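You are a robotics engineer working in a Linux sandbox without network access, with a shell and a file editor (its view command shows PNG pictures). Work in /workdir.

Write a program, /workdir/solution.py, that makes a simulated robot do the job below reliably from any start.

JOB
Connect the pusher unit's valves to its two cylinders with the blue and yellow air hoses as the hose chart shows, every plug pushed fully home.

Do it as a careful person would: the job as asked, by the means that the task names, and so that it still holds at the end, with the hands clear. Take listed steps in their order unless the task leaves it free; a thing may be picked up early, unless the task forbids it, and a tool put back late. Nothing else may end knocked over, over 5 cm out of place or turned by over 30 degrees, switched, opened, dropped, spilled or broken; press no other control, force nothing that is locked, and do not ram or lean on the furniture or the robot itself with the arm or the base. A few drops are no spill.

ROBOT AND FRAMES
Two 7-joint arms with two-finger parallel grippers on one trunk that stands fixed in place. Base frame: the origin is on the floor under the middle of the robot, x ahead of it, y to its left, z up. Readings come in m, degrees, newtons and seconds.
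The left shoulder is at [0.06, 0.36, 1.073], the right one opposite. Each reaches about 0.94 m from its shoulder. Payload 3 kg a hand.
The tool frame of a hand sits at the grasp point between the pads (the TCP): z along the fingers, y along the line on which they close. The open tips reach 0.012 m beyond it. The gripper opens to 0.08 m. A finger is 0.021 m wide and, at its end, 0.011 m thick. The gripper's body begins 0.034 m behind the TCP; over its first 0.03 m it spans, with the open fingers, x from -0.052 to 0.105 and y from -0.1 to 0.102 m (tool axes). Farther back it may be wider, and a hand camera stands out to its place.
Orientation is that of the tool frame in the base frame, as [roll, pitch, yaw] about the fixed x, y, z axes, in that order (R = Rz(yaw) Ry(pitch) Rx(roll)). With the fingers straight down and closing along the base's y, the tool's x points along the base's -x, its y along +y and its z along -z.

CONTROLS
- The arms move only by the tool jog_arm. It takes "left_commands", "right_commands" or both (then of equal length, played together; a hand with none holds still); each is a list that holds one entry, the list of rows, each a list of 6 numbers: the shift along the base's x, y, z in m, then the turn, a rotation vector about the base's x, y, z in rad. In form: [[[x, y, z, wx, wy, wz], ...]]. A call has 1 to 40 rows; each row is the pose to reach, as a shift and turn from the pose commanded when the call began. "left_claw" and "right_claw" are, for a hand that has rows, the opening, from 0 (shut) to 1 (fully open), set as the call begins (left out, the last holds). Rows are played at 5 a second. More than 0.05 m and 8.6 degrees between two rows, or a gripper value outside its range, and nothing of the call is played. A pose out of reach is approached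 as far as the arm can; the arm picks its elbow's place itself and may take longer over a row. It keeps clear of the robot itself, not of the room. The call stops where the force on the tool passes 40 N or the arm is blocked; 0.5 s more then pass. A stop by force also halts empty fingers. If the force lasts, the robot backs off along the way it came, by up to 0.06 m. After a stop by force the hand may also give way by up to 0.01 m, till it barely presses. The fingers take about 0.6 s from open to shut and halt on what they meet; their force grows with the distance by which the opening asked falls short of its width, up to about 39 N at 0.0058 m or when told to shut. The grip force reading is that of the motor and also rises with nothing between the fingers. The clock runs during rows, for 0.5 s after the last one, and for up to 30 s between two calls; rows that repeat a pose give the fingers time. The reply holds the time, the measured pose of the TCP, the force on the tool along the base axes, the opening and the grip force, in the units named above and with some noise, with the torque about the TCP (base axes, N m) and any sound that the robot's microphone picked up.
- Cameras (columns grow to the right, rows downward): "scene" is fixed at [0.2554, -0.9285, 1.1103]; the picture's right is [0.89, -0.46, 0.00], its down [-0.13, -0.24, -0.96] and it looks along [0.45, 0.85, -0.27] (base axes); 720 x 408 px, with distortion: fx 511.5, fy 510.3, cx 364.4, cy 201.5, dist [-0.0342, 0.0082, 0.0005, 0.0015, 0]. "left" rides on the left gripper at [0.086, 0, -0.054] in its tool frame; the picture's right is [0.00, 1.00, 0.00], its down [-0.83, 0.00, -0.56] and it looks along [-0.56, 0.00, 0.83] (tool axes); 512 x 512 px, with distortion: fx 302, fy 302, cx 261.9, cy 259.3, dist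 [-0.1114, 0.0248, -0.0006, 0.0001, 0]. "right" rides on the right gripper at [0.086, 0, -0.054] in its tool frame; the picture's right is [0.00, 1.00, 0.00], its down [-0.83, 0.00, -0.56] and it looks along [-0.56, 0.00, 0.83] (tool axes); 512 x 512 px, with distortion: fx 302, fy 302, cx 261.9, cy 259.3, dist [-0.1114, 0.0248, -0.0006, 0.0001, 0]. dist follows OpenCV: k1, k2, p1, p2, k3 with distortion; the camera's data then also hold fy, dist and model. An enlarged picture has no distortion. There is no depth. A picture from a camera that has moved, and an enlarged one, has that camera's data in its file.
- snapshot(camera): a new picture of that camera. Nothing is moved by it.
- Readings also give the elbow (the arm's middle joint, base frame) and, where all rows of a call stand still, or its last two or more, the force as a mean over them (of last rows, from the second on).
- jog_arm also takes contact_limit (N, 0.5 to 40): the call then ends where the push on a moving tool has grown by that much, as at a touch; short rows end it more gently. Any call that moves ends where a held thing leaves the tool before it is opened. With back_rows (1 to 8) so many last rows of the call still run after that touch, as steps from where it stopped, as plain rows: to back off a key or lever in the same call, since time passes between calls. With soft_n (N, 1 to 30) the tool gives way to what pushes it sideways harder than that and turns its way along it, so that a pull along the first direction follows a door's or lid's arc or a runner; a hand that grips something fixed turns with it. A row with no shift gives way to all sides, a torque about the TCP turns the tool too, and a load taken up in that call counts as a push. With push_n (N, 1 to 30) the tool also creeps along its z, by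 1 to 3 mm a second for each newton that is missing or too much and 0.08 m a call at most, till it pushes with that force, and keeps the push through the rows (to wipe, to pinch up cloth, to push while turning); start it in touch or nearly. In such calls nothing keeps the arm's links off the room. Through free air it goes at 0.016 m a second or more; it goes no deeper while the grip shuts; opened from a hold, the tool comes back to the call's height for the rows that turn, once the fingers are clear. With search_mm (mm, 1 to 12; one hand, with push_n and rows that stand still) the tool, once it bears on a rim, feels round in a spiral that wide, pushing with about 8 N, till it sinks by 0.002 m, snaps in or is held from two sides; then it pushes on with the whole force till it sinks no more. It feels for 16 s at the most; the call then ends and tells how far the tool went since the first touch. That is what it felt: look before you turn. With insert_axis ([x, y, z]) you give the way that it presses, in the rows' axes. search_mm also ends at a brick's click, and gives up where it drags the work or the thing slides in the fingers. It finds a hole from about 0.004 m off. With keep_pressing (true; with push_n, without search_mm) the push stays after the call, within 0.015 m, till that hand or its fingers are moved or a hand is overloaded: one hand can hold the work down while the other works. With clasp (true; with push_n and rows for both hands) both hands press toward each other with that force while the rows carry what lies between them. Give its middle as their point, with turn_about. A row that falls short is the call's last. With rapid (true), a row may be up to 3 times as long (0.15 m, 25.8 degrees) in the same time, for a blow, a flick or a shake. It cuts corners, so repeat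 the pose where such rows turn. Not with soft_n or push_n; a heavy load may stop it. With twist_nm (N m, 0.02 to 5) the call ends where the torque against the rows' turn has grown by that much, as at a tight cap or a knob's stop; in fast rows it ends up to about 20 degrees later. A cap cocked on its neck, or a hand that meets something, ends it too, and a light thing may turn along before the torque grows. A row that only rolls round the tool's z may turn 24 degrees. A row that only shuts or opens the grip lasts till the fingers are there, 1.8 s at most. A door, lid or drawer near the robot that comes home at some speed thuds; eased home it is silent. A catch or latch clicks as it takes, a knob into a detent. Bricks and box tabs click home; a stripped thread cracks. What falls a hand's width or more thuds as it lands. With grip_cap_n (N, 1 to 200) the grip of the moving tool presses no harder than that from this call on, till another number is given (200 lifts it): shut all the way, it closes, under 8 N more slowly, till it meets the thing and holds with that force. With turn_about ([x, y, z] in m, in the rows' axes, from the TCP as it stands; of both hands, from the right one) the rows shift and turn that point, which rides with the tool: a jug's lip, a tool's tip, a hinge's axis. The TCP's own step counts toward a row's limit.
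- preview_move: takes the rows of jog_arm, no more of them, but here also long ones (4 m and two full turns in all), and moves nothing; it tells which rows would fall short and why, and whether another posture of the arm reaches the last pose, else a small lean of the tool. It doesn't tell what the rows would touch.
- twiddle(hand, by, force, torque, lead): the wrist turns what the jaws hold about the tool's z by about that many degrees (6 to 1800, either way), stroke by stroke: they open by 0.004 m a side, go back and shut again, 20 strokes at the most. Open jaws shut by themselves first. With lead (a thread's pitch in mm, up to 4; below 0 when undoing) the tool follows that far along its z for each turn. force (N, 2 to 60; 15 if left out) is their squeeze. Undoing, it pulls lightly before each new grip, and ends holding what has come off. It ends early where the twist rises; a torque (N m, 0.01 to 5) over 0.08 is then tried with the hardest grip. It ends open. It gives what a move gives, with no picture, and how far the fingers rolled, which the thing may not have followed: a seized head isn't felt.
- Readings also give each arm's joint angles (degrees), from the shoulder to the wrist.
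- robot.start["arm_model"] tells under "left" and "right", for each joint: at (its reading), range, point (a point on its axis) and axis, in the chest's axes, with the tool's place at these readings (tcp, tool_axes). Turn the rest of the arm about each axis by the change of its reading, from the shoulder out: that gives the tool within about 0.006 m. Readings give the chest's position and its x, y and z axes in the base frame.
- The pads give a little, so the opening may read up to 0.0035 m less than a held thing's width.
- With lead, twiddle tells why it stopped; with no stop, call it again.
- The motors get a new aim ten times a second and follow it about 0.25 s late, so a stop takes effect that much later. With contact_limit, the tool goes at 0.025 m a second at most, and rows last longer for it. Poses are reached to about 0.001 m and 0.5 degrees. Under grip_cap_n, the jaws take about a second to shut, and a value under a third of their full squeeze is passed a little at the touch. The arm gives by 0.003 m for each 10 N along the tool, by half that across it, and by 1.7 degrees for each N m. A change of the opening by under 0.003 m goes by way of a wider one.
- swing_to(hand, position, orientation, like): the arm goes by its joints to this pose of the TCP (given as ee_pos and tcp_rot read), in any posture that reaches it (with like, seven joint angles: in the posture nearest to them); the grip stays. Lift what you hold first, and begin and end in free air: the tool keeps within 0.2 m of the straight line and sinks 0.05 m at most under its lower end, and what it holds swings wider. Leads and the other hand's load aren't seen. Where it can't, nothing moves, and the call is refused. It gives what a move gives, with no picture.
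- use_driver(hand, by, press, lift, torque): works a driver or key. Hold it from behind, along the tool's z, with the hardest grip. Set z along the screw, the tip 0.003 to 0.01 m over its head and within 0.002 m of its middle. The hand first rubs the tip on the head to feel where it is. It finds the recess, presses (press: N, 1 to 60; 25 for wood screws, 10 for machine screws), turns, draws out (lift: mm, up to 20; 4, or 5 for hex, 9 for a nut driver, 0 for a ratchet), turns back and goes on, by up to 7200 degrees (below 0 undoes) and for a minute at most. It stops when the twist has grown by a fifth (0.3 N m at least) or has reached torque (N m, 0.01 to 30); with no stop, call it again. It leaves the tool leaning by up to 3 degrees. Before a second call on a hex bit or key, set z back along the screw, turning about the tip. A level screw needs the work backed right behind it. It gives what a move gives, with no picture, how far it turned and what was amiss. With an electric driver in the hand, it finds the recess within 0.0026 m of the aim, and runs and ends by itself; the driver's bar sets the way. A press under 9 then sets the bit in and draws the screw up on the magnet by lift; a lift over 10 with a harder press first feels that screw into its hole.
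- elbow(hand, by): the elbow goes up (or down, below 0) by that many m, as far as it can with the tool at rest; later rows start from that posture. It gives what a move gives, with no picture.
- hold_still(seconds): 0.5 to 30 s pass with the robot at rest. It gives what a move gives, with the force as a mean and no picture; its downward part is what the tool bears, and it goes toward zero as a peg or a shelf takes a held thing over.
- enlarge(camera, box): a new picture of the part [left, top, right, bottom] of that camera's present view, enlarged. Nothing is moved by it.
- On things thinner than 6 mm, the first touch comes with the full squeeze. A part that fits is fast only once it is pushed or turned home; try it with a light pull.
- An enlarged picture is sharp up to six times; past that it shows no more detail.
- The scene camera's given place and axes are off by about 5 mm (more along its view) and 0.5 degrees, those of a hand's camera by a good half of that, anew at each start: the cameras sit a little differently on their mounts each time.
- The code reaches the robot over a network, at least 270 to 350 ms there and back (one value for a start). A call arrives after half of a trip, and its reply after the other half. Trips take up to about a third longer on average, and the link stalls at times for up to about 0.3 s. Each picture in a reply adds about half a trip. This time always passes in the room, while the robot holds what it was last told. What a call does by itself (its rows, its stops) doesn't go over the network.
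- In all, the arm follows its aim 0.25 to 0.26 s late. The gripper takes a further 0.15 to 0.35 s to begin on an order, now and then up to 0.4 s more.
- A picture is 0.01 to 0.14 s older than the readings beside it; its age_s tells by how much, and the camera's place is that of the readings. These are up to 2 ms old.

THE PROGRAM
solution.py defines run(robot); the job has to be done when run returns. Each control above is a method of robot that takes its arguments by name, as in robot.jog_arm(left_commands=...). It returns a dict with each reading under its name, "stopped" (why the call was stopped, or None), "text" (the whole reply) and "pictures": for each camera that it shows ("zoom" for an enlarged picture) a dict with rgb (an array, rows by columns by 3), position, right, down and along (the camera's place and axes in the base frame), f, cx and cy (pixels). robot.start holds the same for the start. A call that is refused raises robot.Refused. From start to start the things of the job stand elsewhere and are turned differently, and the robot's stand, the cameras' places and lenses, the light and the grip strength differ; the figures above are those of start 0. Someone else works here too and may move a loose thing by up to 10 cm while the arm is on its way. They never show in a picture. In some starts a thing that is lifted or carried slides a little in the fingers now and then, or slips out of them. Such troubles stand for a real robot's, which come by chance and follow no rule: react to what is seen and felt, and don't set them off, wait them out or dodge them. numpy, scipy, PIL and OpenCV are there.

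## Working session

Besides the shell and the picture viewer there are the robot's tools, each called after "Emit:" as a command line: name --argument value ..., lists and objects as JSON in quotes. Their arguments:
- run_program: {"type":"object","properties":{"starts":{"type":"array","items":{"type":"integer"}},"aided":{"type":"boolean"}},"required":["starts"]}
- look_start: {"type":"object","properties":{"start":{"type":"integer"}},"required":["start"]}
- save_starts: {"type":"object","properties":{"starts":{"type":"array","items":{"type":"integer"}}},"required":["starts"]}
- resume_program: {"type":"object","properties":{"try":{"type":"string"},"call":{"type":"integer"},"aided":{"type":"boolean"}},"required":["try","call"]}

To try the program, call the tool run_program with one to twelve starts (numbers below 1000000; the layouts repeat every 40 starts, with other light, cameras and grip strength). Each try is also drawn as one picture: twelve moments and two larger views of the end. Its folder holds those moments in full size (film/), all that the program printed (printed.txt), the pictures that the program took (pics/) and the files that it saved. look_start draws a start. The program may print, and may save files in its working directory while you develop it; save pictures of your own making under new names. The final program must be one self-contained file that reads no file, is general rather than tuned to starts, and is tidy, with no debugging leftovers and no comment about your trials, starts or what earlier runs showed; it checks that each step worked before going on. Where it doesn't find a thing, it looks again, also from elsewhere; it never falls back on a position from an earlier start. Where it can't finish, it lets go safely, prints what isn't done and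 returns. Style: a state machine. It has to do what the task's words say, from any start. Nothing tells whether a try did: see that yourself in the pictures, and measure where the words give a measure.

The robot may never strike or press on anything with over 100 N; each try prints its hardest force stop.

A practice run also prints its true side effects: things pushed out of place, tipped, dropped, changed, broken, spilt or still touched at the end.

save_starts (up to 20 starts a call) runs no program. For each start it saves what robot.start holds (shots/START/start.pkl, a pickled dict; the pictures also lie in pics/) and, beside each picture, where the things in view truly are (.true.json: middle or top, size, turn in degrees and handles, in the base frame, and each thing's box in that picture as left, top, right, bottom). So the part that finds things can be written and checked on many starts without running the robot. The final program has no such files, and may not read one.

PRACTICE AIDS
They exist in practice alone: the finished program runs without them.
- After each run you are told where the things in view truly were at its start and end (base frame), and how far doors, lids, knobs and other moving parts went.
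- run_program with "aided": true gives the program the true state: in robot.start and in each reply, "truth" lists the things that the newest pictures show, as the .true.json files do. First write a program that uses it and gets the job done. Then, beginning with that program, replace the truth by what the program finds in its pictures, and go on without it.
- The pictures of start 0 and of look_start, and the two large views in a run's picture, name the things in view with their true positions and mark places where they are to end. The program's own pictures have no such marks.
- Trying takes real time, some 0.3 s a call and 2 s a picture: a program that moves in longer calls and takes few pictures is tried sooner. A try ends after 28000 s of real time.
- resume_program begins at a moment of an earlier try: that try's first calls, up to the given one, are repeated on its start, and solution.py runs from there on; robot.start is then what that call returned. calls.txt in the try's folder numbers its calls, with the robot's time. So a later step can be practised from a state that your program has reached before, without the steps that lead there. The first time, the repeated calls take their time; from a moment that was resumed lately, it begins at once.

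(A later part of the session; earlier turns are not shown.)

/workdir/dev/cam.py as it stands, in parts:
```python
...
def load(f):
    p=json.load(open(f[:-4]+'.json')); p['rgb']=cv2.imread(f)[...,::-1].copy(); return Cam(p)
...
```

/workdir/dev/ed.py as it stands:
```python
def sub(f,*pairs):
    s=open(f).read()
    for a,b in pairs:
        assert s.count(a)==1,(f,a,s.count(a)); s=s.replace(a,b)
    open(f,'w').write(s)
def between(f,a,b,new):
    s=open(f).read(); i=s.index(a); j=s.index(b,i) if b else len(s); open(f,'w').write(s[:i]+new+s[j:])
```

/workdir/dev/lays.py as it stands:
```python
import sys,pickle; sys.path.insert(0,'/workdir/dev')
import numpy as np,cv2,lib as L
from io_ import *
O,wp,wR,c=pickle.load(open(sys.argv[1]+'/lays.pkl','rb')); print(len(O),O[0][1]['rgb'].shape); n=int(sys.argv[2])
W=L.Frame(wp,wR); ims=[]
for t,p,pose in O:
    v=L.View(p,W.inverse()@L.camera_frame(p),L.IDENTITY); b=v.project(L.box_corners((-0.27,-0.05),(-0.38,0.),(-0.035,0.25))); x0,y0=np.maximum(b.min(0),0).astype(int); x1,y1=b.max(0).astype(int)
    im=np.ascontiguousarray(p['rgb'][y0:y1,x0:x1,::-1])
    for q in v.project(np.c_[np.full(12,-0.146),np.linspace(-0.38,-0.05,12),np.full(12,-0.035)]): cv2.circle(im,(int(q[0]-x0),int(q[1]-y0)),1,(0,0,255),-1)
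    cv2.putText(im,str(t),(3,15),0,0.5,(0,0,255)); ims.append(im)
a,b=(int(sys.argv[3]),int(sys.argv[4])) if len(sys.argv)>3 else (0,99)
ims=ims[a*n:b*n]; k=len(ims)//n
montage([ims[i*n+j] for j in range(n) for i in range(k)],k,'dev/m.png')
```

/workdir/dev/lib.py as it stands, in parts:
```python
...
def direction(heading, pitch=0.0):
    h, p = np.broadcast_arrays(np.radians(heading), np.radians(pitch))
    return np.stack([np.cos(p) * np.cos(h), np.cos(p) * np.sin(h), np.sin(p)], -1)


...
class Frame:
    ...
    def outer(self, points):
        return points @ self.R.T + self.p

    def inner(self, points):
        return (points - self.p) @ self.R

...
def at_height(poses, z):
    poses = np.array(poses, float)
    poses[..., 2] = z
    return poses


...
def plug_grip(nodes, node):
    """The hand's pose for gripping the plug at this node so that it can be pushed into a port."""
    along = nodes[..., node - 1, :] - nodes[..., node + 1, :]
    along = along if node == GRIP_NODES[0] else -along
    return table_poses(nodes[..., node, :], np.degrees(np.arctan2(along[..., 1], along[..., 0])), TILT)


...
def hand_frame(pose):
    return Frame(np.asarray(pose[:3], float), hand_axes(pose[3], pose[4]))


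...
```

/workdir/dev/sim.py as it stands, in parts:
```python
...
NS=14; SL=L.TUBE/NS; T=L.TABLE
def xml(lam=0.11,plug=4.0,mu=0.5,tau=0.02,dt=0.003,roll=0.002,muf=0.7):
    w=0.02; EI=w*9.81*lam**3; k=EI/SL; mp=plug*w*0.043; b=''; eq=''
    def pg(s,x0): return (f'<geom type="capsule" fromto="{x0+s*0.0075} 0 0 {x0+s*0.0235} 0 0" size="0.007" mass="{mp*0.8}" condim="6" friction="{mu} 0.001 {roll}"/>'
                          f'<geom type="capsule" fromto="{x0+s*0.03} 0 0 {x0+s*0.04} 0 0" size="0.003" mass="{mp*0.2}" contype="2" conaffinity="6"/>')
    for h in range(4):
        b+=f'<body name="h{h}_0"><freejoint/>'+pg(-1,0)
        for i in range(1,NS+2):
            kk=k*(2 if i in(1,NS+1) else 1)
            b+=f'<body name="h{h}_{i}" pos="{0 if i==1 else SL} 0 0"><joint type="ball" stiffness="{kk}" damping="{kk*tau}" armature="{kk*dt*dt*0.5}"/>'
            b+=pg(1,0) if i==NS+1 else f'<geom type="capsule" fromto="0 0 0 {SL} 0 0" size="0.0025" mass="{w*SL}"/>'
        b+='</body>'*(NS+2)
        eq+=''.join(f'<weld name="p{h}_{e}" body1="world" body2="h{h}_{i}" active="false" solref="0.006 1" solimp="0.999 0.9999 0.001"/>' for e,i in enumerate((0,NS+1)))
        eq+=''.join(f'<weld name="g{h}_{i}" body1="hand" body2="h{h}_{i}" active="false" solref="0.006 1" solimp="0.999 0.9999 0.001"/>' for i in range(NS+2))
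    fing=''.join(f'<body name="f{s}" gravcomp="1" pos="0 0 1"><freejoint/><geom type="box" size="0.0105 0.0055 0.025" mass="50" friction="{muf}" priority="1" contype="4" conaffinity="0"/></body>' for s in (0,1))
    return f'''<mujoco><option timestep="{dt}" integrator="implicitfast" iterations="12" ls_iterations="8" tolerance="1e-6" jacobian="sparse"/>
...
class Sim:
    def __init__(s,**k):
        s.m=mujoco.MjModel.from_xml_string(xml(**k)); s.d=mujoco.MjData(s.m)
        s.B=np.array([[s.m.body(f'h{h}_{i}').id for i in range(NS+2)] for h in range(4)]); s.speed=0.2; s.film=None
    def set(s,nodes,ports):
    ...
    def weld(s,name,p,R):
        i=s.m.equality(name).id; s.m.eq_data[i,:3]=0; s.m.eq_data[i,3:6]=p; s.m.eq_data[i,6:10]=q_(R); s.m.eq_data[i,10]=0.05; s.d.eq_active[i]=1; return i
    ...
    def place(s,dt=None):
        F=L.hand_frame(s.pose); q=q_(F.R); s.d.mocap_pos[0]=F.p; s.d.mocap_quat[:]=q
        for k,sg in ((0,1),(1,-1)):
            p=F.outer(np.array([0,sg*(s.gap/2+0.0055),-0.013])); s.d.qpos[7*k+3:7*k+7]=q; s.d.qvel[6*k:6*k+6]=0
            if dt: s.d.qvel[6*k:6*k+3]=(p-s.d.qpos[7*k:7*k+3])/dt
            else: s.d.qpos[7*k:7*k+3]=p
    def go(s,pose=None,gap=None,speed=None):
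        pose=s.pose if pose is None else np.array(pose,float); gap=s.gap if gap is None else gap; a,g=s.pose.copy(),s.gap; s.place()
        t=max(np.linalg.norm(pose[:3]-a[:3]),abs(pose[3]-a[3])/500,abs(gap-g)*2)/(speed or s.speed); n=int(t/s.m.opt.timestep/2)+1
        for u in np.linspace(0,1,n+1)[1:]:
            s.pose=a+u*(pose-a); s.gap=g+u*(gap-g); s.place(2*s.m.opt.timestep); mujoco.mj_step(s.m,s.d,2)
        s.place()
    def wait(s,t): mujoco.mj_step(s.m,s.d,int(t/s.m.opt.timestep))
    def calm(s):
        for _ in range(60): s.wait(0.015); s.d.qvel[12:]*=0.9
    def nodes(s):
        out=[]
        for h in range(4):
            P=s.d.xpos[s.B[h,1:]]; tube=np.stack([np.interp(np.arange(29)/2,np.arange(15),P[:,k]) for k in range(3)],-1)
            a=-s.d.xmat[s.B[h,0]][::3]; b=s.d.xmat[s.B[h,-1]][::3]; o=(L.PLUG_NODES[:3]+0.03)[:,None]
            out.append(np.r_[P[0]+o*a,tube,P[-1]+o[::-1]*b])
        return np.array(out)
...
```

View /workdir/dev/m.png

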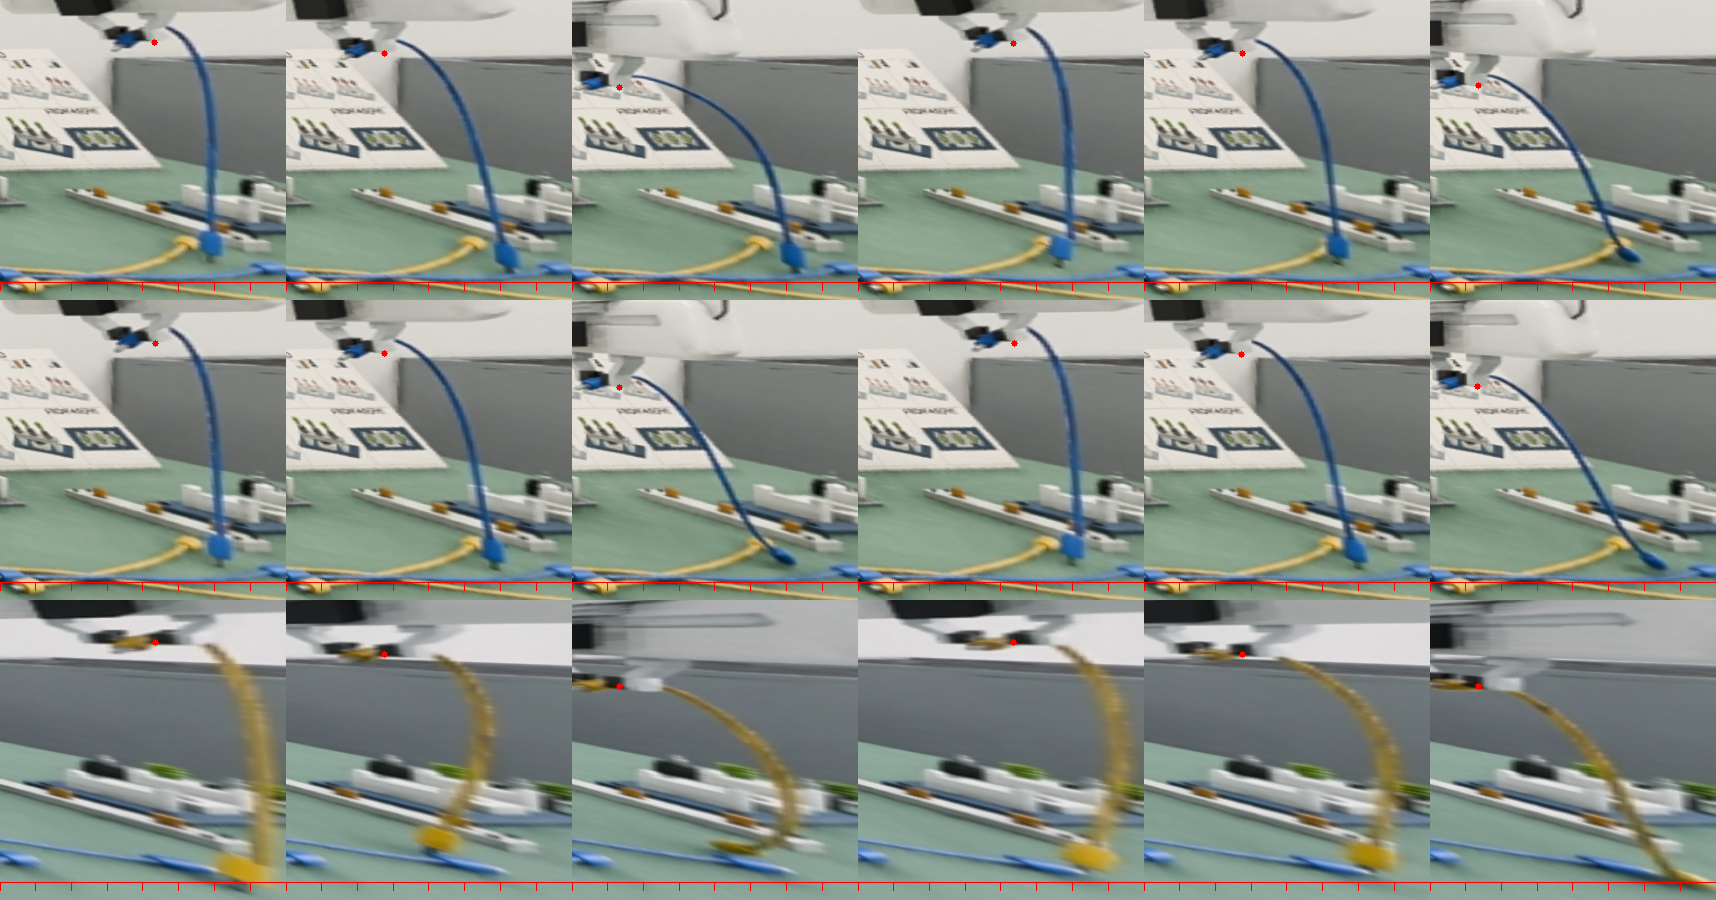

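```bash
cd /workdir; sed -i 's/def xml(lam=0.11,/def xml(n=4,lam=0.11,/; s/for h in range(4):/for h in range(n if "n" in dir() and isinstance(n,int) else 4):/' /dev/null; python3 - <<'EOF'
import sys; sys.path.insert(0,'dev')
from ed import *
s=open('dev/sim.py').read()
s=s.replace("def xml(lam=0.11,","def xml(nh=4,lam=0.11,").replace("    for h in range(4):\n        b+=","    for h in range(nh):\n        b+=")
s=s.replace("for h in range(4)]); s.speed","for h in range(k.get('nh',4))]); s.speed").replace("for h in range(4):","for h in range(len(s.B)):")
open('dev/sim.py','w').write(s)
EOF
cat > dev/t17.py <<'EOF'
# laying paths in my model, with a random swing and an error of height
from sim import *
import multiprocessing as mp
def arc(y0=0.2,run=0.235,z0=0.30,t0=-20,t1=20,yaw0=84,turn=36,dx=0.028,zp=1,lane=-0.16,z1=0.04):
    s=np.linspace(0,1,10); a=s*np.pi/2
    return np.stack([np.full(10,lane+dx),0.018+y0-run*np.sin(a),z1+(z0-z1)*np.cos(a)**zp,turn*s**2-yaw0,t0+(t1-t0)*s],-1)
def pts(*rows,dx=0.028):
    return np.array([[-0.16+dx,0.018+y,z,-yaw,t] for y,z,yaw,t in rows])
def trial(a):
    W,seed=a; rng=np.random.default_rng(seed); S=Sim(nh=1,lam=rng.uniform(0.105,0.12),plug=rng.uniform(3.5,5),mu=rng.uniform(0.7,1.1),roll=rng.choice([0.0001,0.0005,0.002]))
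    S.m.geom_pos[3,1]=2; W=W.copy(); dz=(seed%4-2)*0.012+rng.uniform(-0.006,0.006); W[:,2]+=dz*np.clip((W[:,2]-0.04)/0.25,0,1)
    top=L.at_height(W[0],0.38); a=L.direction(top[3]); line=top[:3]+np.outer(L.LINK*(2-np.arange(35)),a)
    S.set([line],[(None,None)]); S.pose=top*[1,1,1,1,0]+[0,0,0,0,20]; S.gap=0.0155; S.place(); F=L.hand_frame(S.pose); b=S.B[0,0]; mujoco.mj_forward(S.m,S.d)
    S.held=S.weld('g0_0',F.inner(S.d.xpos[b]),F.R.T@S.d.xmat[b].reshape(3,3)); S.calm(); S.go(top+[0,0,0.001,0,0],speed=0.005); S.calm(); S.calm()
    off=np.r_[rng.normal(0,0.008),rng.normal(0,SW),0,0,0]; S.go(top+off,speed=0.1); S.calm(); S.go(top,speed=0.4); S.wait(rng.uniform(0,1.1)); tr=[]
    for v in W: S.go(v,speed=0.075); n=S.nodes()[0]; d=n[-1]-n[-4]; tr.append(np.r_[n[-1],np.degrees(np.arctan2(d[1],-d[2]))])
    S.wait(0.3); S.go([-0.073,0.018,0.035,0,20],speed=0.1); S.go([-0.04,0.018,0,0,20]); S.go([-0.018,0.018,0,0,20]); S.wait(0.5); n=S.nodes()[0]; g=L.plug_grip(n[:,:2],32)
    return np.r_[g[0]+0.16,g[1]-0.018,g[3]],np.array(tr)
SW=0.018
if __name__=='__main__':
  with mp.Pool(2) as p:
    for spec in sys.argv[2:]:
        R=p.map(trial,[(eval(spec),s) for s in range(int(sys.argv[1]))]); E=np.array([r[0] for r in R]); tr=np.array([r[1] for r in R]); I=lambda v:np.round(v).astype(int).tolist()
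        print(spec,'\n   dx 0/10/50/90/100',I(1000*np.percentile(E[:,0],[0,10,50,90,100])),'dy',I(1000*np.percentile(E[:,1],[0,50,100])),'head %.0f'%E[:,2].mean(),'wrong',int((tr[:,:,3].min(1)<-20).sum())); print('   tip y',I(1000*(tr[:,:,1].mean(0)-0.018)),'least lean',I(tr[:,:,3].min(0)),flush=True)
EOF
time OMP_NUM_THREADS=1 python3 dev/t17.py 24 "arc()" "arc(y0=0.24,run=0.3,z0=0.32)"
```

```text
arc() 
   dx 0/10/50/90/100 [-46, -25, -5, 5, 9] dy [225, 267, 292] head 79 wrong 0
   tip y [314, 289, 277, 276, 275, 273, 272, 272, 273, 274] least lean [-9, -2, -2, -1, 1, 31, 70, 83, 90, 92]
arc(y0=0.24,run=0.3,z0=0.32) 
   dx 0/10/50/90/100 [-27, -25, -8, 7, 11] dy [207, 244, 275] head 71 wrong 0
   tip y [352, 289, 269, 253, 252, 249, 248, 248, 249, 250] least lean [-8, -5, -1, -2, -1, 25, 70, 83, 90, 92]sed: couldn't edit /dev/null: not a regular file

real	0m49.381s
user	1m32.552s
sys	0m0.399s
```

```bash
cd /workdir; sed -i 's/(-0.27,-0.05),(-0.38,0.),(-0.035,0.25)/(-0.24,-0.03),(-0.38,0.),(-0.035,0.3)/' dev/lays.py; python3 dev/lays.py runs/023_start34 5
```

```text
35 (408, 720, 3)
```

View /workdir/dev/m.png

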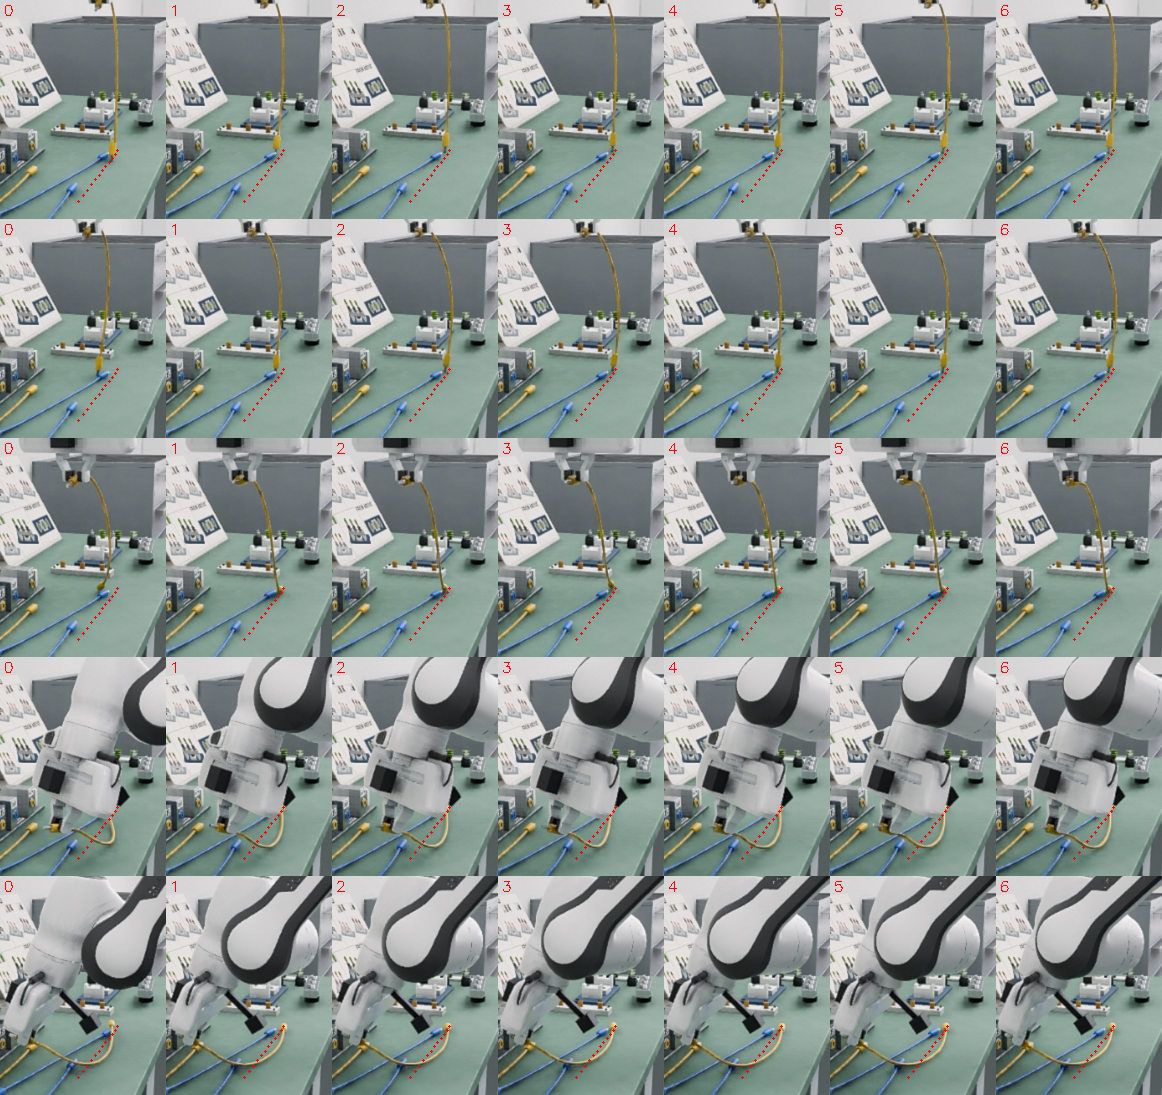

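```bash
cd /workdir; python3 - <<'EOF'
import pickle,numpy as np
O=pickle.load(open('runs/022_start34/swing.pkl','rb'))
for o in O:
    m=o[7].copy(); m[:,:225]=0; m[:,310:]=0; m[:60]=0; r=np.flatnonzero(m.sum(1)>3); t=r[0]; print(o[0],t,np.flatnonzero(m[t+3:t+12].any(0)).mean().round(1),end=' | ')
EOF
grep -i snapshot runs/022_start34/calls.txt | sed -n '12,18p' | cut -c1-100
```

```text
a 109 269.0 | a 129 263.5 | a 97 258.0 | a 116 268.0 | a 132 266.5 | a 104 259.0 | a 116 265.5 | a 133 267.5 | a 108 261.0 | a 117 264.5 | a 134 268.0 | a 113 262.5 | a 116 263.0 | a 134 268.0 | a 116 263.5 | a 116 262.5 | a 134 267.0 | a 119 265.0 | a 116 262.0 | a 133 266.0 | a 121 266.0 | a 117 262.5 | b 123 268.5 | b 123 268.5 | b 123 268.5 | b 123 268.5 | b 123 268.5 | b 123 268.5 | b 123 268.5 | b 123 268.5 | b 123 268.5 | b 123 268.5 | b 123 268.5 | b 123 268.5 | 36 88.0 s snapshot
38 90.4 s snapshot
40 92.8 s snapshot
42 95.2 s snapshot
54 156.8 s snapshot
55 157.3 s snapshot
56 157.7 s snapshot
```

```bash
cd /workdir; python3 - <<'EOF'
import sys; sys.path.insert(0,'dev')
from ed import *
sub('dev/t17.py',("    W,seed=a;","    (W,slow),seed=a;"),("rng.normal(0,0.008),rng.normal(0,SW)","rng.normal(0,SW),rng.normal(0,SW)"),("S.go(top,speed=0.4)","S.go(top,speed=0.5)"),
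("    for v in W: S.go(","    if slow: S.go(L.at_height(W[0],W[0,2]+0.04),speed=0.075); S.go(W[0],speed=slow); S.wait(0.7)\n    for v in W: S.go("),("SW=0.018","SW=0.04"),("dz=(seed%4-2)*0.012","dz=(seed%4-1.5)*0.006"))
EOF
time OMP_NUM_THREADS=1 python3 dev/t17.py 24 "arc(),0" "arc(z0=0.29),0.005" "arc(z0=0.29,run=0.255,y0=0.21),0.005" "arc(z0=0.29,run=0.255,y0=0.21),0.0025"
```

```text
arc(),0 
   dx 0/10/50/90/100 [-62, -38, -8, 10, 64] dy [231, 261, 292] head 77 wrong 0
   tip y [319, 275, 261, 260, 259, 258, 257, 258, 259, 266] least lean [-5, -8, -6, -9, -14, -17, 5, 3, 93, 91]
arc(z0=0.29),0.005 
   dx 0/10/50/90/100 [-25, -13, 0, 6, 8] dy [252, 276, 288] head 80 wrong 0
   tip y [309, 297, 293, 292, 291, 289, 289, 289, 289, 291] least lean [-9, 2, 2, 5, 12, 59, 72, 86, 90, 92]
arc(z0=0.29,run=0.255,y0=0.21),0.005 
   dx 0/10/50/90/100 [-25, -7, 4, 9, 11] dy [249, 278, 286] head 79 wrong 0
   tip y [319, 304, 300, 298, 296, 294, 294, 293, 293, 294] least lean [-9, 1, 1, 5, 13, 59, 72, 82, 90, 92]
arc(z0=0.29,run=0.255,y0=0.21),0.0025 
   dx 0/10/50/90/100 [-14, -5, 4, 9, 12] dy [253, 279, 285] head 79 wrong 0
   tip y [318, 303, 300, 298, 296, 295, 294, 293, 293, 294] least lean [-8, 1, 3, 8, 20, 59, 72, 82, 90, 92]
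real	3m2.259s
user	5m46.503s
sys	0m0.390s
```

```bash
cd /workdir; python3 - <<'EOF'
import json,glob,numpy as np
R=[]
for s in range(40):
    hs={}
    fs=glob.glob(f'shots/{s}/pics/*scene*.true.json')+glob.glob(f'shots/{s}/*scene*.true.json')
    if not fs: continue
    d=json.load(open(fs[0])); d=d if isinstance(d,list) else d.get('things',d)
    if s==0: print(str(d)[:300])
    P=[t for t in d if 'hose' in t.get('name','')]
    x=np.array([t['middle'][0] for t in P])-0.7955
    if len(x)==12: x=x.reshape(4,3); R.append((x.min(1).max().round(3),x[:,1:].max().round(3),x.min().round(3),s))
for r in sorted(R)[::-1][:12]: print(*r)
print(len(R),max(r[1] for r in R),min(r[2] for r in R))
EOF
OMP_NUM_THREADS=1 python3 dev/reh.py v2 show 49:0:14 55:0:9 34:0:14
```

```text
[{'name': 'blue air hose', 'centre': [0.653, -0.301, 0.743], 'corners': [[0.647, -0.129, 0.747], [0.647, -0.129, 0.747], [0.656, -0.473, 0.747], [0.656, -0.473, 0.747]], 'top_z': 0.747, 'box': [353, 256, 472, 342]}, {'name': 'blue hose plug', 'centre': [0.646, -0.109, 0.747], 'size': [0.014, 0.014, Traceback (most recent call last):
  File "<stdin>", line 10, in <module>
KeyError: 'middle'
```

View /workdir/dev/m.png

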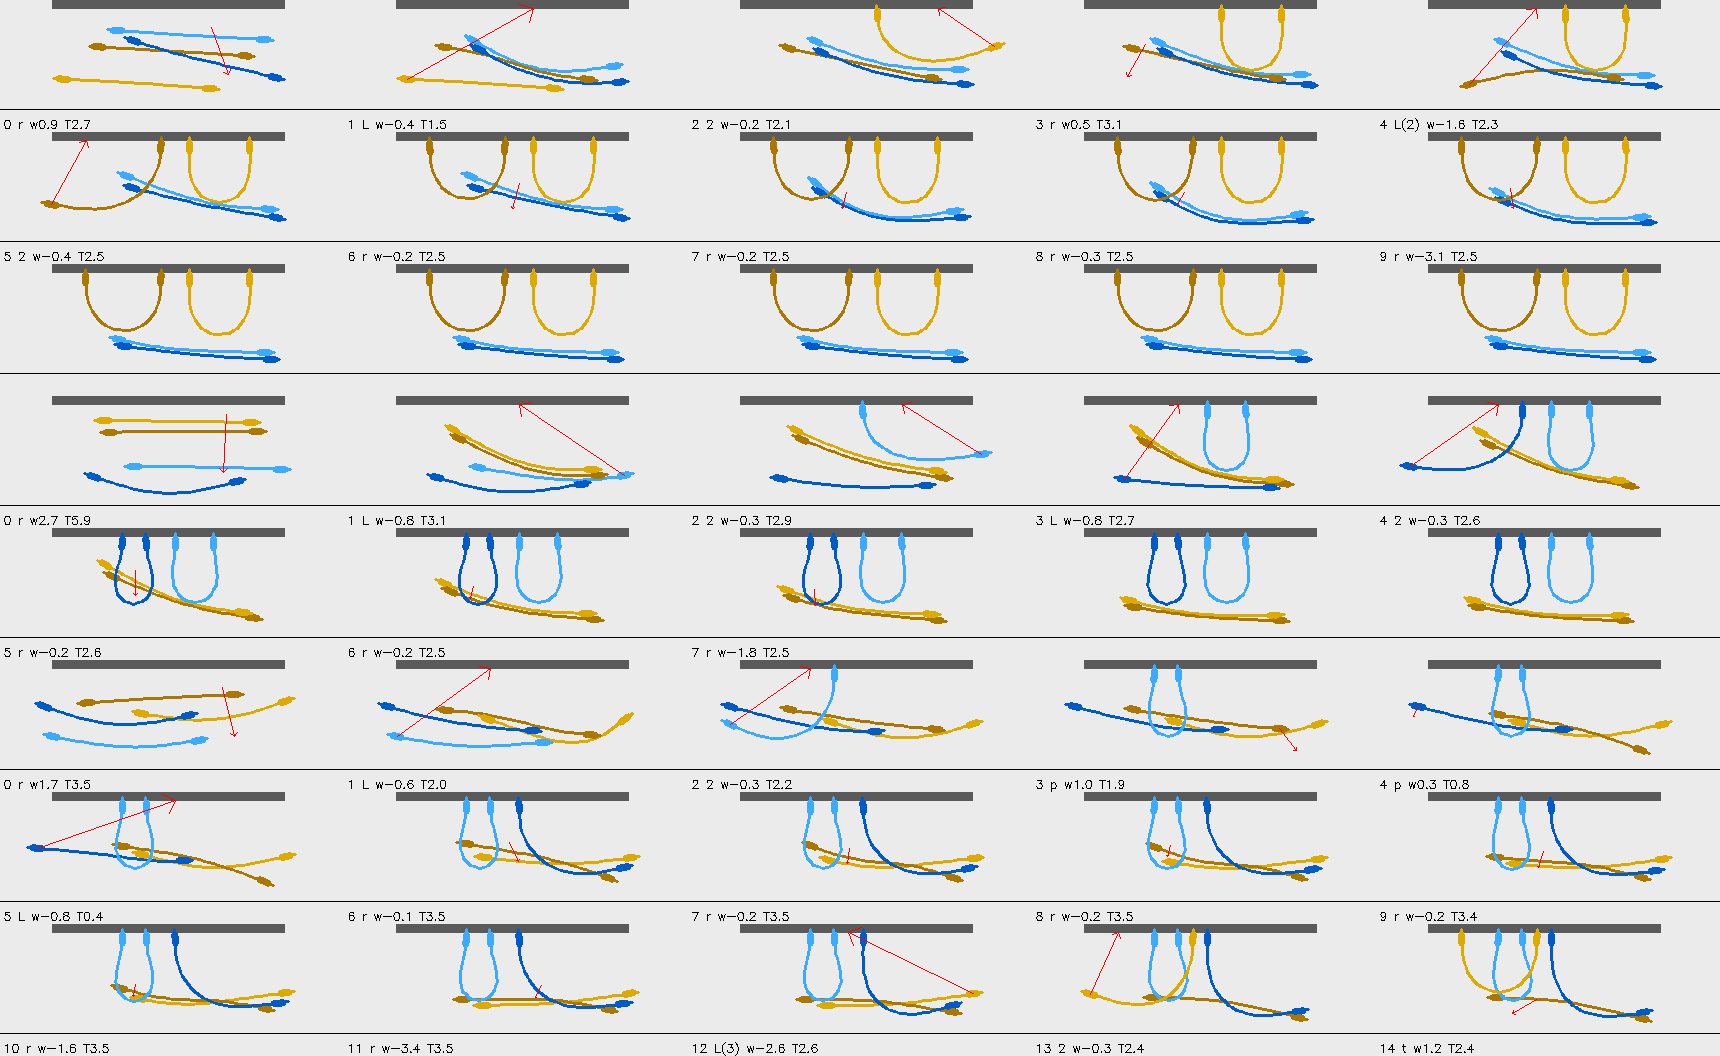

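```bash
cd /workdir && ls && wc -l src/*.py && cat src/a_head.py src/b_view.py
```

```text
dev
pics
runs
shots
solution.py
src
src_016
start0
   96 src/a_head.py
  353 src/b2_hoses.py
   86 src/b3_bench.py
  398 src/b4_plan.py
  168 src/b_view.py
  111 src/c_arm.py
  345 src/d_job.py
 1557 total
"""Connects the pusher unit's valves to its cylinders with the four air hoses.

The right arm does the work and its hand camera does the looking; the left arm
stands aside. All planning is done in the unit's own frame, which is found from
the eight coloured port rings: the origin is in the middle of the row of ports,
x points into the ports, y along the row to the left, z up.
"""
from dataclasses import dataclass
from functools import lru_cache
from itertools import combinations

import cv2
import numpy as np
from scipy.ndimage import minimum_filter1d
from scipy.optimize import least_squares
from scipy.spatial import cKDTree
from scipy.spatial.transform import Rotation

BLUE, YELLOW = 0, 1

# The unit's ports: place along the row (m) and colour.
PORTS = {
    "pusher 1 BACK": (0.205, YELLOW), "pusher 1 OUT": (0.115, BLUE),
    "1A": (0.054, BLUE), "1B": (0.018, YELLOW), "2A": (-0.018, BLUE), "2B": (-0.054, YELLOW),
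    "pusher 2 OUT": (-0.115, BLUE), "pusher 2 BACK": (-0.205, YELLOW),
}
# The hose chart: from valve to cylinder.
CHART = [("1A", "pusher 1 OUT"), ("1B", "pusher 1 BACK"), ("2A", "pusher 2 OUT"), ("2B", "pusher 2 BACK")]
VALVES = [valve for valve, _ in CHART]
PARTNER = {a: b for pair in CHART for a, b in (pair, pair[::-1])}

TABLE = -0.035                  # the table top in the unit's frame
RING_R = 0.0085
BARREL_R, BARREL, SHOULDER, NECK_R, STEM = 0.007, 0.030, 0.024, 0.0045, 0.013
TUBE_R, TUBE = 0.0025, 0.342    # the tube runs from one barrel's back to the other's
SHOULDER_PLACE = np.array([0.06, -0.36, 1.073])     # of the right arm, in the base frame


# ---------------------------------------------------------------- geometry

def turn(axis, degrees):
    return Rotation.from_euler(axis, degrees, degrees=True).as_matrix()


def hand_axes(yaw, tilt=0.0):
    """Tool axes with the fingers down and tipped forward by tilt, the camera behind them."""
    return np.stack([-direction(yaw, tilt), direction(yaw + 90.0, 0.0 * tilt), direction(yaw, tilt - 90.0)], -1)


def direction(heading, pitch=0.0):
    h, p = np.broadcast_arrays(np.radians(heading), np.radians(pitch))
    return np.stack([np.cos(p) * np.cos(h), np.cos(p) * np.sin(h), np.sin(p)], -1)


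def wrap(degrees):
    return (degrees + 180.0) % 360.0 - 180.0


def box_corners(x, y, z):
    return np.array([[a, b, c] for a in x for b in y for c in z], float)


def port_place(name):
    return np.array([0.0, PORTS[name][0], 0.0])


@dataclass
class Frame:
    """A place and axes, given in an outer frame."""
    p: np.ndarray
    R: np.ndarray

    def outer(self, points):
        return points @ self.R.T + self.p

    def inner(self, points):
        return (points - self.p) @ self.R

    def __matmul__(self, other):
        return Frame(self.outer(other.p), self.R @ other.R)

    def inverse(self):
        return Frame(-self.p @ self.R, self.R.T)


IDENTITY = Frame(np.zeros(3), np.eye(3))


def tool_frame(reply, side="right"):
    return Frame(np.array(reply[side + "_ee_pos"], float), turn("xyz", reply[side + "_tcp_rot"]))


def camera_frame(picture):
    u, _, vt = np.linalg.svd(np.array([picture["right"], picture["down"], picture["along"]], float).T)
    return Frame(np.array(picture["position"], float), u @ vt)


# ---------------------------------------------------------------- pictures

class View:
    """A picture of the hand camera, with the camera's frame and the tool's."""

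    def __init__(self, picture, camera, tool):
        self.rgb = np.asarray(picture["rgb"])
        self.camera, self.tool = camera, tool
        self.K = np.array([[picture["f"], 0, picture["cx"]],
                           [0, picture.get("fy", picture["f"]), picture["cy"]], [0, 0, 1.0]])
        self.dist = np.array(picture.get("dist", np.zeros(5)), float)
        self.masks = None
        self.clear = np.ones(self.rgb.shape[:2], np.float32)

    def project(self, points, camera=None):
        c = (camera or self.camera).inner(points)
        depth = np.maximum(c[..., 2], 1e-3)
        x, y = c[..., 0] / depth, c[..., 1] / depth
        r2 = np.minimum(x * x + y * y, 3.0)
        k1, k2, p1, p2, k3 = self.dist
        g = 1 + r2 * (k1 + r2 * (k2 + r2 * k3))
        u = x * g + 2 * p1 * x * y + p2 * (r2 + 2 * x * x)
        v = y * g + p1 * (r2 + 2 * y * y) + 2 * p2 * x * y
        return np.stack([self.K[0, 0] * u + self.K[0, 2], self.K[1, 1] * v + self.K[1, 2]], -1)

    def rays(self, pixels):
        flat = cv2.undistortPointsIter(np.asarray(pixels, float).reshape(-1, 1, 2), self.K, self.dist,
                                       None, None, (cv2.TERM_CRITERIA_COUNT, 20, 0)).reshape(-1, 2)
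        return np.c_[flat, np.ones(len(flat))] @ self.camera.R.T

    def pixel_size(self, point):
        return self.camera.inner(point)[..., 2] / self.K[0, 0]

    def hide_hand(self, opening):
        """Marks the pixels that the hand's own fingers and body cover."""
        half = opening / 2
        parts = [box_corners((-0.03, 0.022), (y, y + 0.04), (-0.045, -0.032)) for y in np.arange(-0.1, 0.1, 0.04)]
        for side in (-1, 1):
            pad = box_corners((-0.012, 0.012), (side * (half - 0.002), side * (half + 0.014)), (-0.008, 0.014))
            root = box_corners((-0.012, 0.012), (side * (half + 0.002), side * (half + 0.028)), (-0.036, -0.02))
            parts.append(np.r_[pad, root])
        for part in parts:
            outline = cv2.convexHull(np.round(self.project(self.tool.outer(part))).astype(np.int32))
            cv2.fillConvexPoly(self.clear, outline, 0.0)

    def classify(self, gains):
        """How blue and how yellow each pixel is, from 0 to 1, once the colour cast is taken out."""
        rgb = cv2.GaussianBlur(self.rgb.astype(np.float32), (0, 0), 0.6) * gains.astype(np.float32)
        r, g, b = rgb[..., 0], rgb[..., 1], rgb[..., 2]
        light = rgb.max(-1) + 12.0
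        blue = (b - 0.7 * g - 0.3 * r) / light
        yellow = np.minimum(r - b, 3 * (r - 0.85 * g)) / light
        self.masks = [np.clip((blue - 0.06) / 0.26, 0, 1), np.clip((yellow - 0.08) / 0.32, 0, 1)]

    def greenness(self):
        """How green each pixel is, whatever the light's colour; 0 on the hoses and the hand."""
        r, g, b = np.moveaxis(cv2.blur(self.rgb.astype(np.float32), (3, 3)) + 3.0, -1, 0)
        return np.log(g * g / (r * b)) * (np.maximum(*self.masks) < 0.3) * self.clear


def sample(image, pixels):
    """The image's values at these pixels, interpolated; 0 outside it."""
    pixels = np.asarray(pixels, np.float32)
    flat = pixels.reshape(-1, 2)
    padded = np.zeros(((len(flat) // 512 + 1) * 512, 2), np.float32)
    padded[:len(flat)] = flat
    values = cv2.remap(image, padded.reshape(-1, 512, 2), None, cv2.INTER_LINEAR)
    return values.reshape((-1,) + image.shape[2:])[:len(flat)].reshape(pixels.shape[:-1] + image.shape[2:])


def colour_gains(view):
    """Channel gains that bring the green table, the commonest greenish thing in view, to its own colour."""
    rgb = cv2.blur(view.rgb.astype(np.float32), (5, 5))[view.clear > 0] + 1.0
    green = np.log(rgb[:, 1] ** 2 / (rgb[:, 0] * rgb[:, 2]))
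    table = (green > 0.2) & (np.abs(np.log(rgb[:, 0] / rgb[:, 2])) < 0.5)
    if table.mean() < 0.05:
        return np.ones(3)
    colour = np.median(rgb[table] / rgb[table, 1:2], axis=0)
    cast = np.sqrt(colour[2] / colour[0] / 1.05)
    return np.array([cast, 1.0, 1.0 / cast])


# ---------------------------------------------------------------- finding the unit

def round_spots(view):
    """Middles, diameters and colours of the small round blue and yellow spots."""
    spots = []
    for colour in (BLUE, YELLOW):
        mask = ((view.masks[colour] > 0.5) & (view.clear > 0)).astype(np.uint8)
        for contour in cv2.findContours(mask, cv2.RETR_EXTERNAL, cv2.CHAIN_APPROX_NONE)[0]:
            hull = cv2.convexHull(contour)
            m = cv2.moments(hull)
            _, radius = cv2.minEnclosingCircle(hull)
            if m["m00"] > 12 and m["m00"] > 0.4 * np.pi * radius ** 2:
                spots.append((m["m10"] / m["m00"], m["m01"] / m["m00"], 2 * radius + 1, colour))
    return np.array(spots).reshape(-1, 4)


def find_port_row(view):
    """The unit's frame from one picture: the level row of rings with the right colours, gaps and sizes."""
    spots = round_spots(view)
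    if len(spots) < 5:
        return None
    rays = view.rays(spots[:, :2])
    drop = rays[:, :2] / np.maximum(-rays[:, 2:], 1e-3)
    places = np.array([port_place(name) for name in PORTS])
    colours = np.array([colour for _, colour in PORTS.values()])
    best, best_score = None, 4.0
    for i, j in combinations(np.argsort(-drop[:, 1]), 2):
        across = drop[i] - drop[j]
        yaw = np.degrees(np.arctan2(-across[0], across[1]))
        for a, b in combinations(range(len(places)), 2):
            height = (places[a, 1] - places[b, 1]) / max(np.linalg.norm(across), 1e-6)
            if spots[i, 3] != colours[a] or spots[j, 3] != colours[b] or b - a < 3 or not 0.1 < height < 0.7:
                continue
            axes = turn("z", yaw)
            unit = Frame(view.camera.p + np.r_[drop[i], -1.0] * height - axes @ places[a], axes)
            points = unit.outer(places)
            size = 2 * RING_R / view.pixel_size(points)
            miss = np.linalg.norm(view.project(points)[:, None] - spots[:, :2], axis=2) / size[:, None]
            alike = (spots[:, 3] == colours[:, None]) & (np.abs(spots[:, 2] / size[:, None] - 1) < 0.35)
            score = np.where(alike, np.clip(1 - (miss / 0.35) ** 2, 0, 1), 0).max(1).sum()
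            if score > best_score:
                best, best_score = unit, score
    return best


def ring_middle(view, unit, name):
    """The pixel at the middle of a port's ring, from the ring's outer edge; None unless it is all in sight."""
    angles = np.linspace(0, 2 * np.pi, 48, endpoint=False)
    spokes = np.c_[0 * angles, np.cos(angles), np.sin(angles)]
    radii = np.linspace(0.7, 1.35, 40)
    middle = port_place(name)
    spots = round_spots(view)
    spots = spots[spots[:, 3] == PORTS[name][1]]
    expected = view.project(unit.outer(middle))
    if not len(spots):
        return None
    found = spots[np.argmin(np.linalg.norm(spots[:, :2] - expected, axis=1)), :2]
    if np.linalg.norm(found - expected) * view.pixel_size(unit.outer(middle)) > 0.012:
        return None
    lines = view.project(unit.outer(middle + RING_R * radii[None, :, None] * spokes[:, None])) - expected
    rim = view.project(unit.outer(middle + RING_R * spokes)) - expected
    for _ in range(3):
        if sample(view.clear, found + lines).min() < 0.5:
            return None
        inside = sample(view.masks[PORTS[name][1]], found + lines)
        reach = radii[0] + inside.mean(1) * (radii[-1] - radii[0])
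        found = found + 2 * ((reach - reach.mean())[:, None] * rim).mean(0)
    return found if np.abs(reach - 1).max() < 0.3 and reach.std() < 0.08 else None


def calibrate(sightings, unit):
    """Fits the unit's frame and the camera's mounting error to sightings (view, port, pixel) of the rings."""
    def frames(q):
        return (Frame(unit.p + q[:3], unit.R @ turn("z", np.degrees(q[3]))),
                Frame(q[4:7], Rotation.from_rotvec(q[7:10]).as_matrix()))

    def misses(q):
        fitted, error = frames(q)
        pixels = [(view.project(fitted.outer(port_place(name)), view.camera @ error) - pixel) * 302 / view.K[0, 0]
                  for view, name, pixel in sightings]
        return np.r_[np.ravel(pixels), q[4:7] / 0.03, q[7:10] / 0.1]

    fit = least_squares(misses, np.zeros(10), loss="soft_l1", f_scale=0.3, x_scale=0.01)
    return frames(fit.x) + (np.median(np.abs(fit.fun[:-6])),)
```

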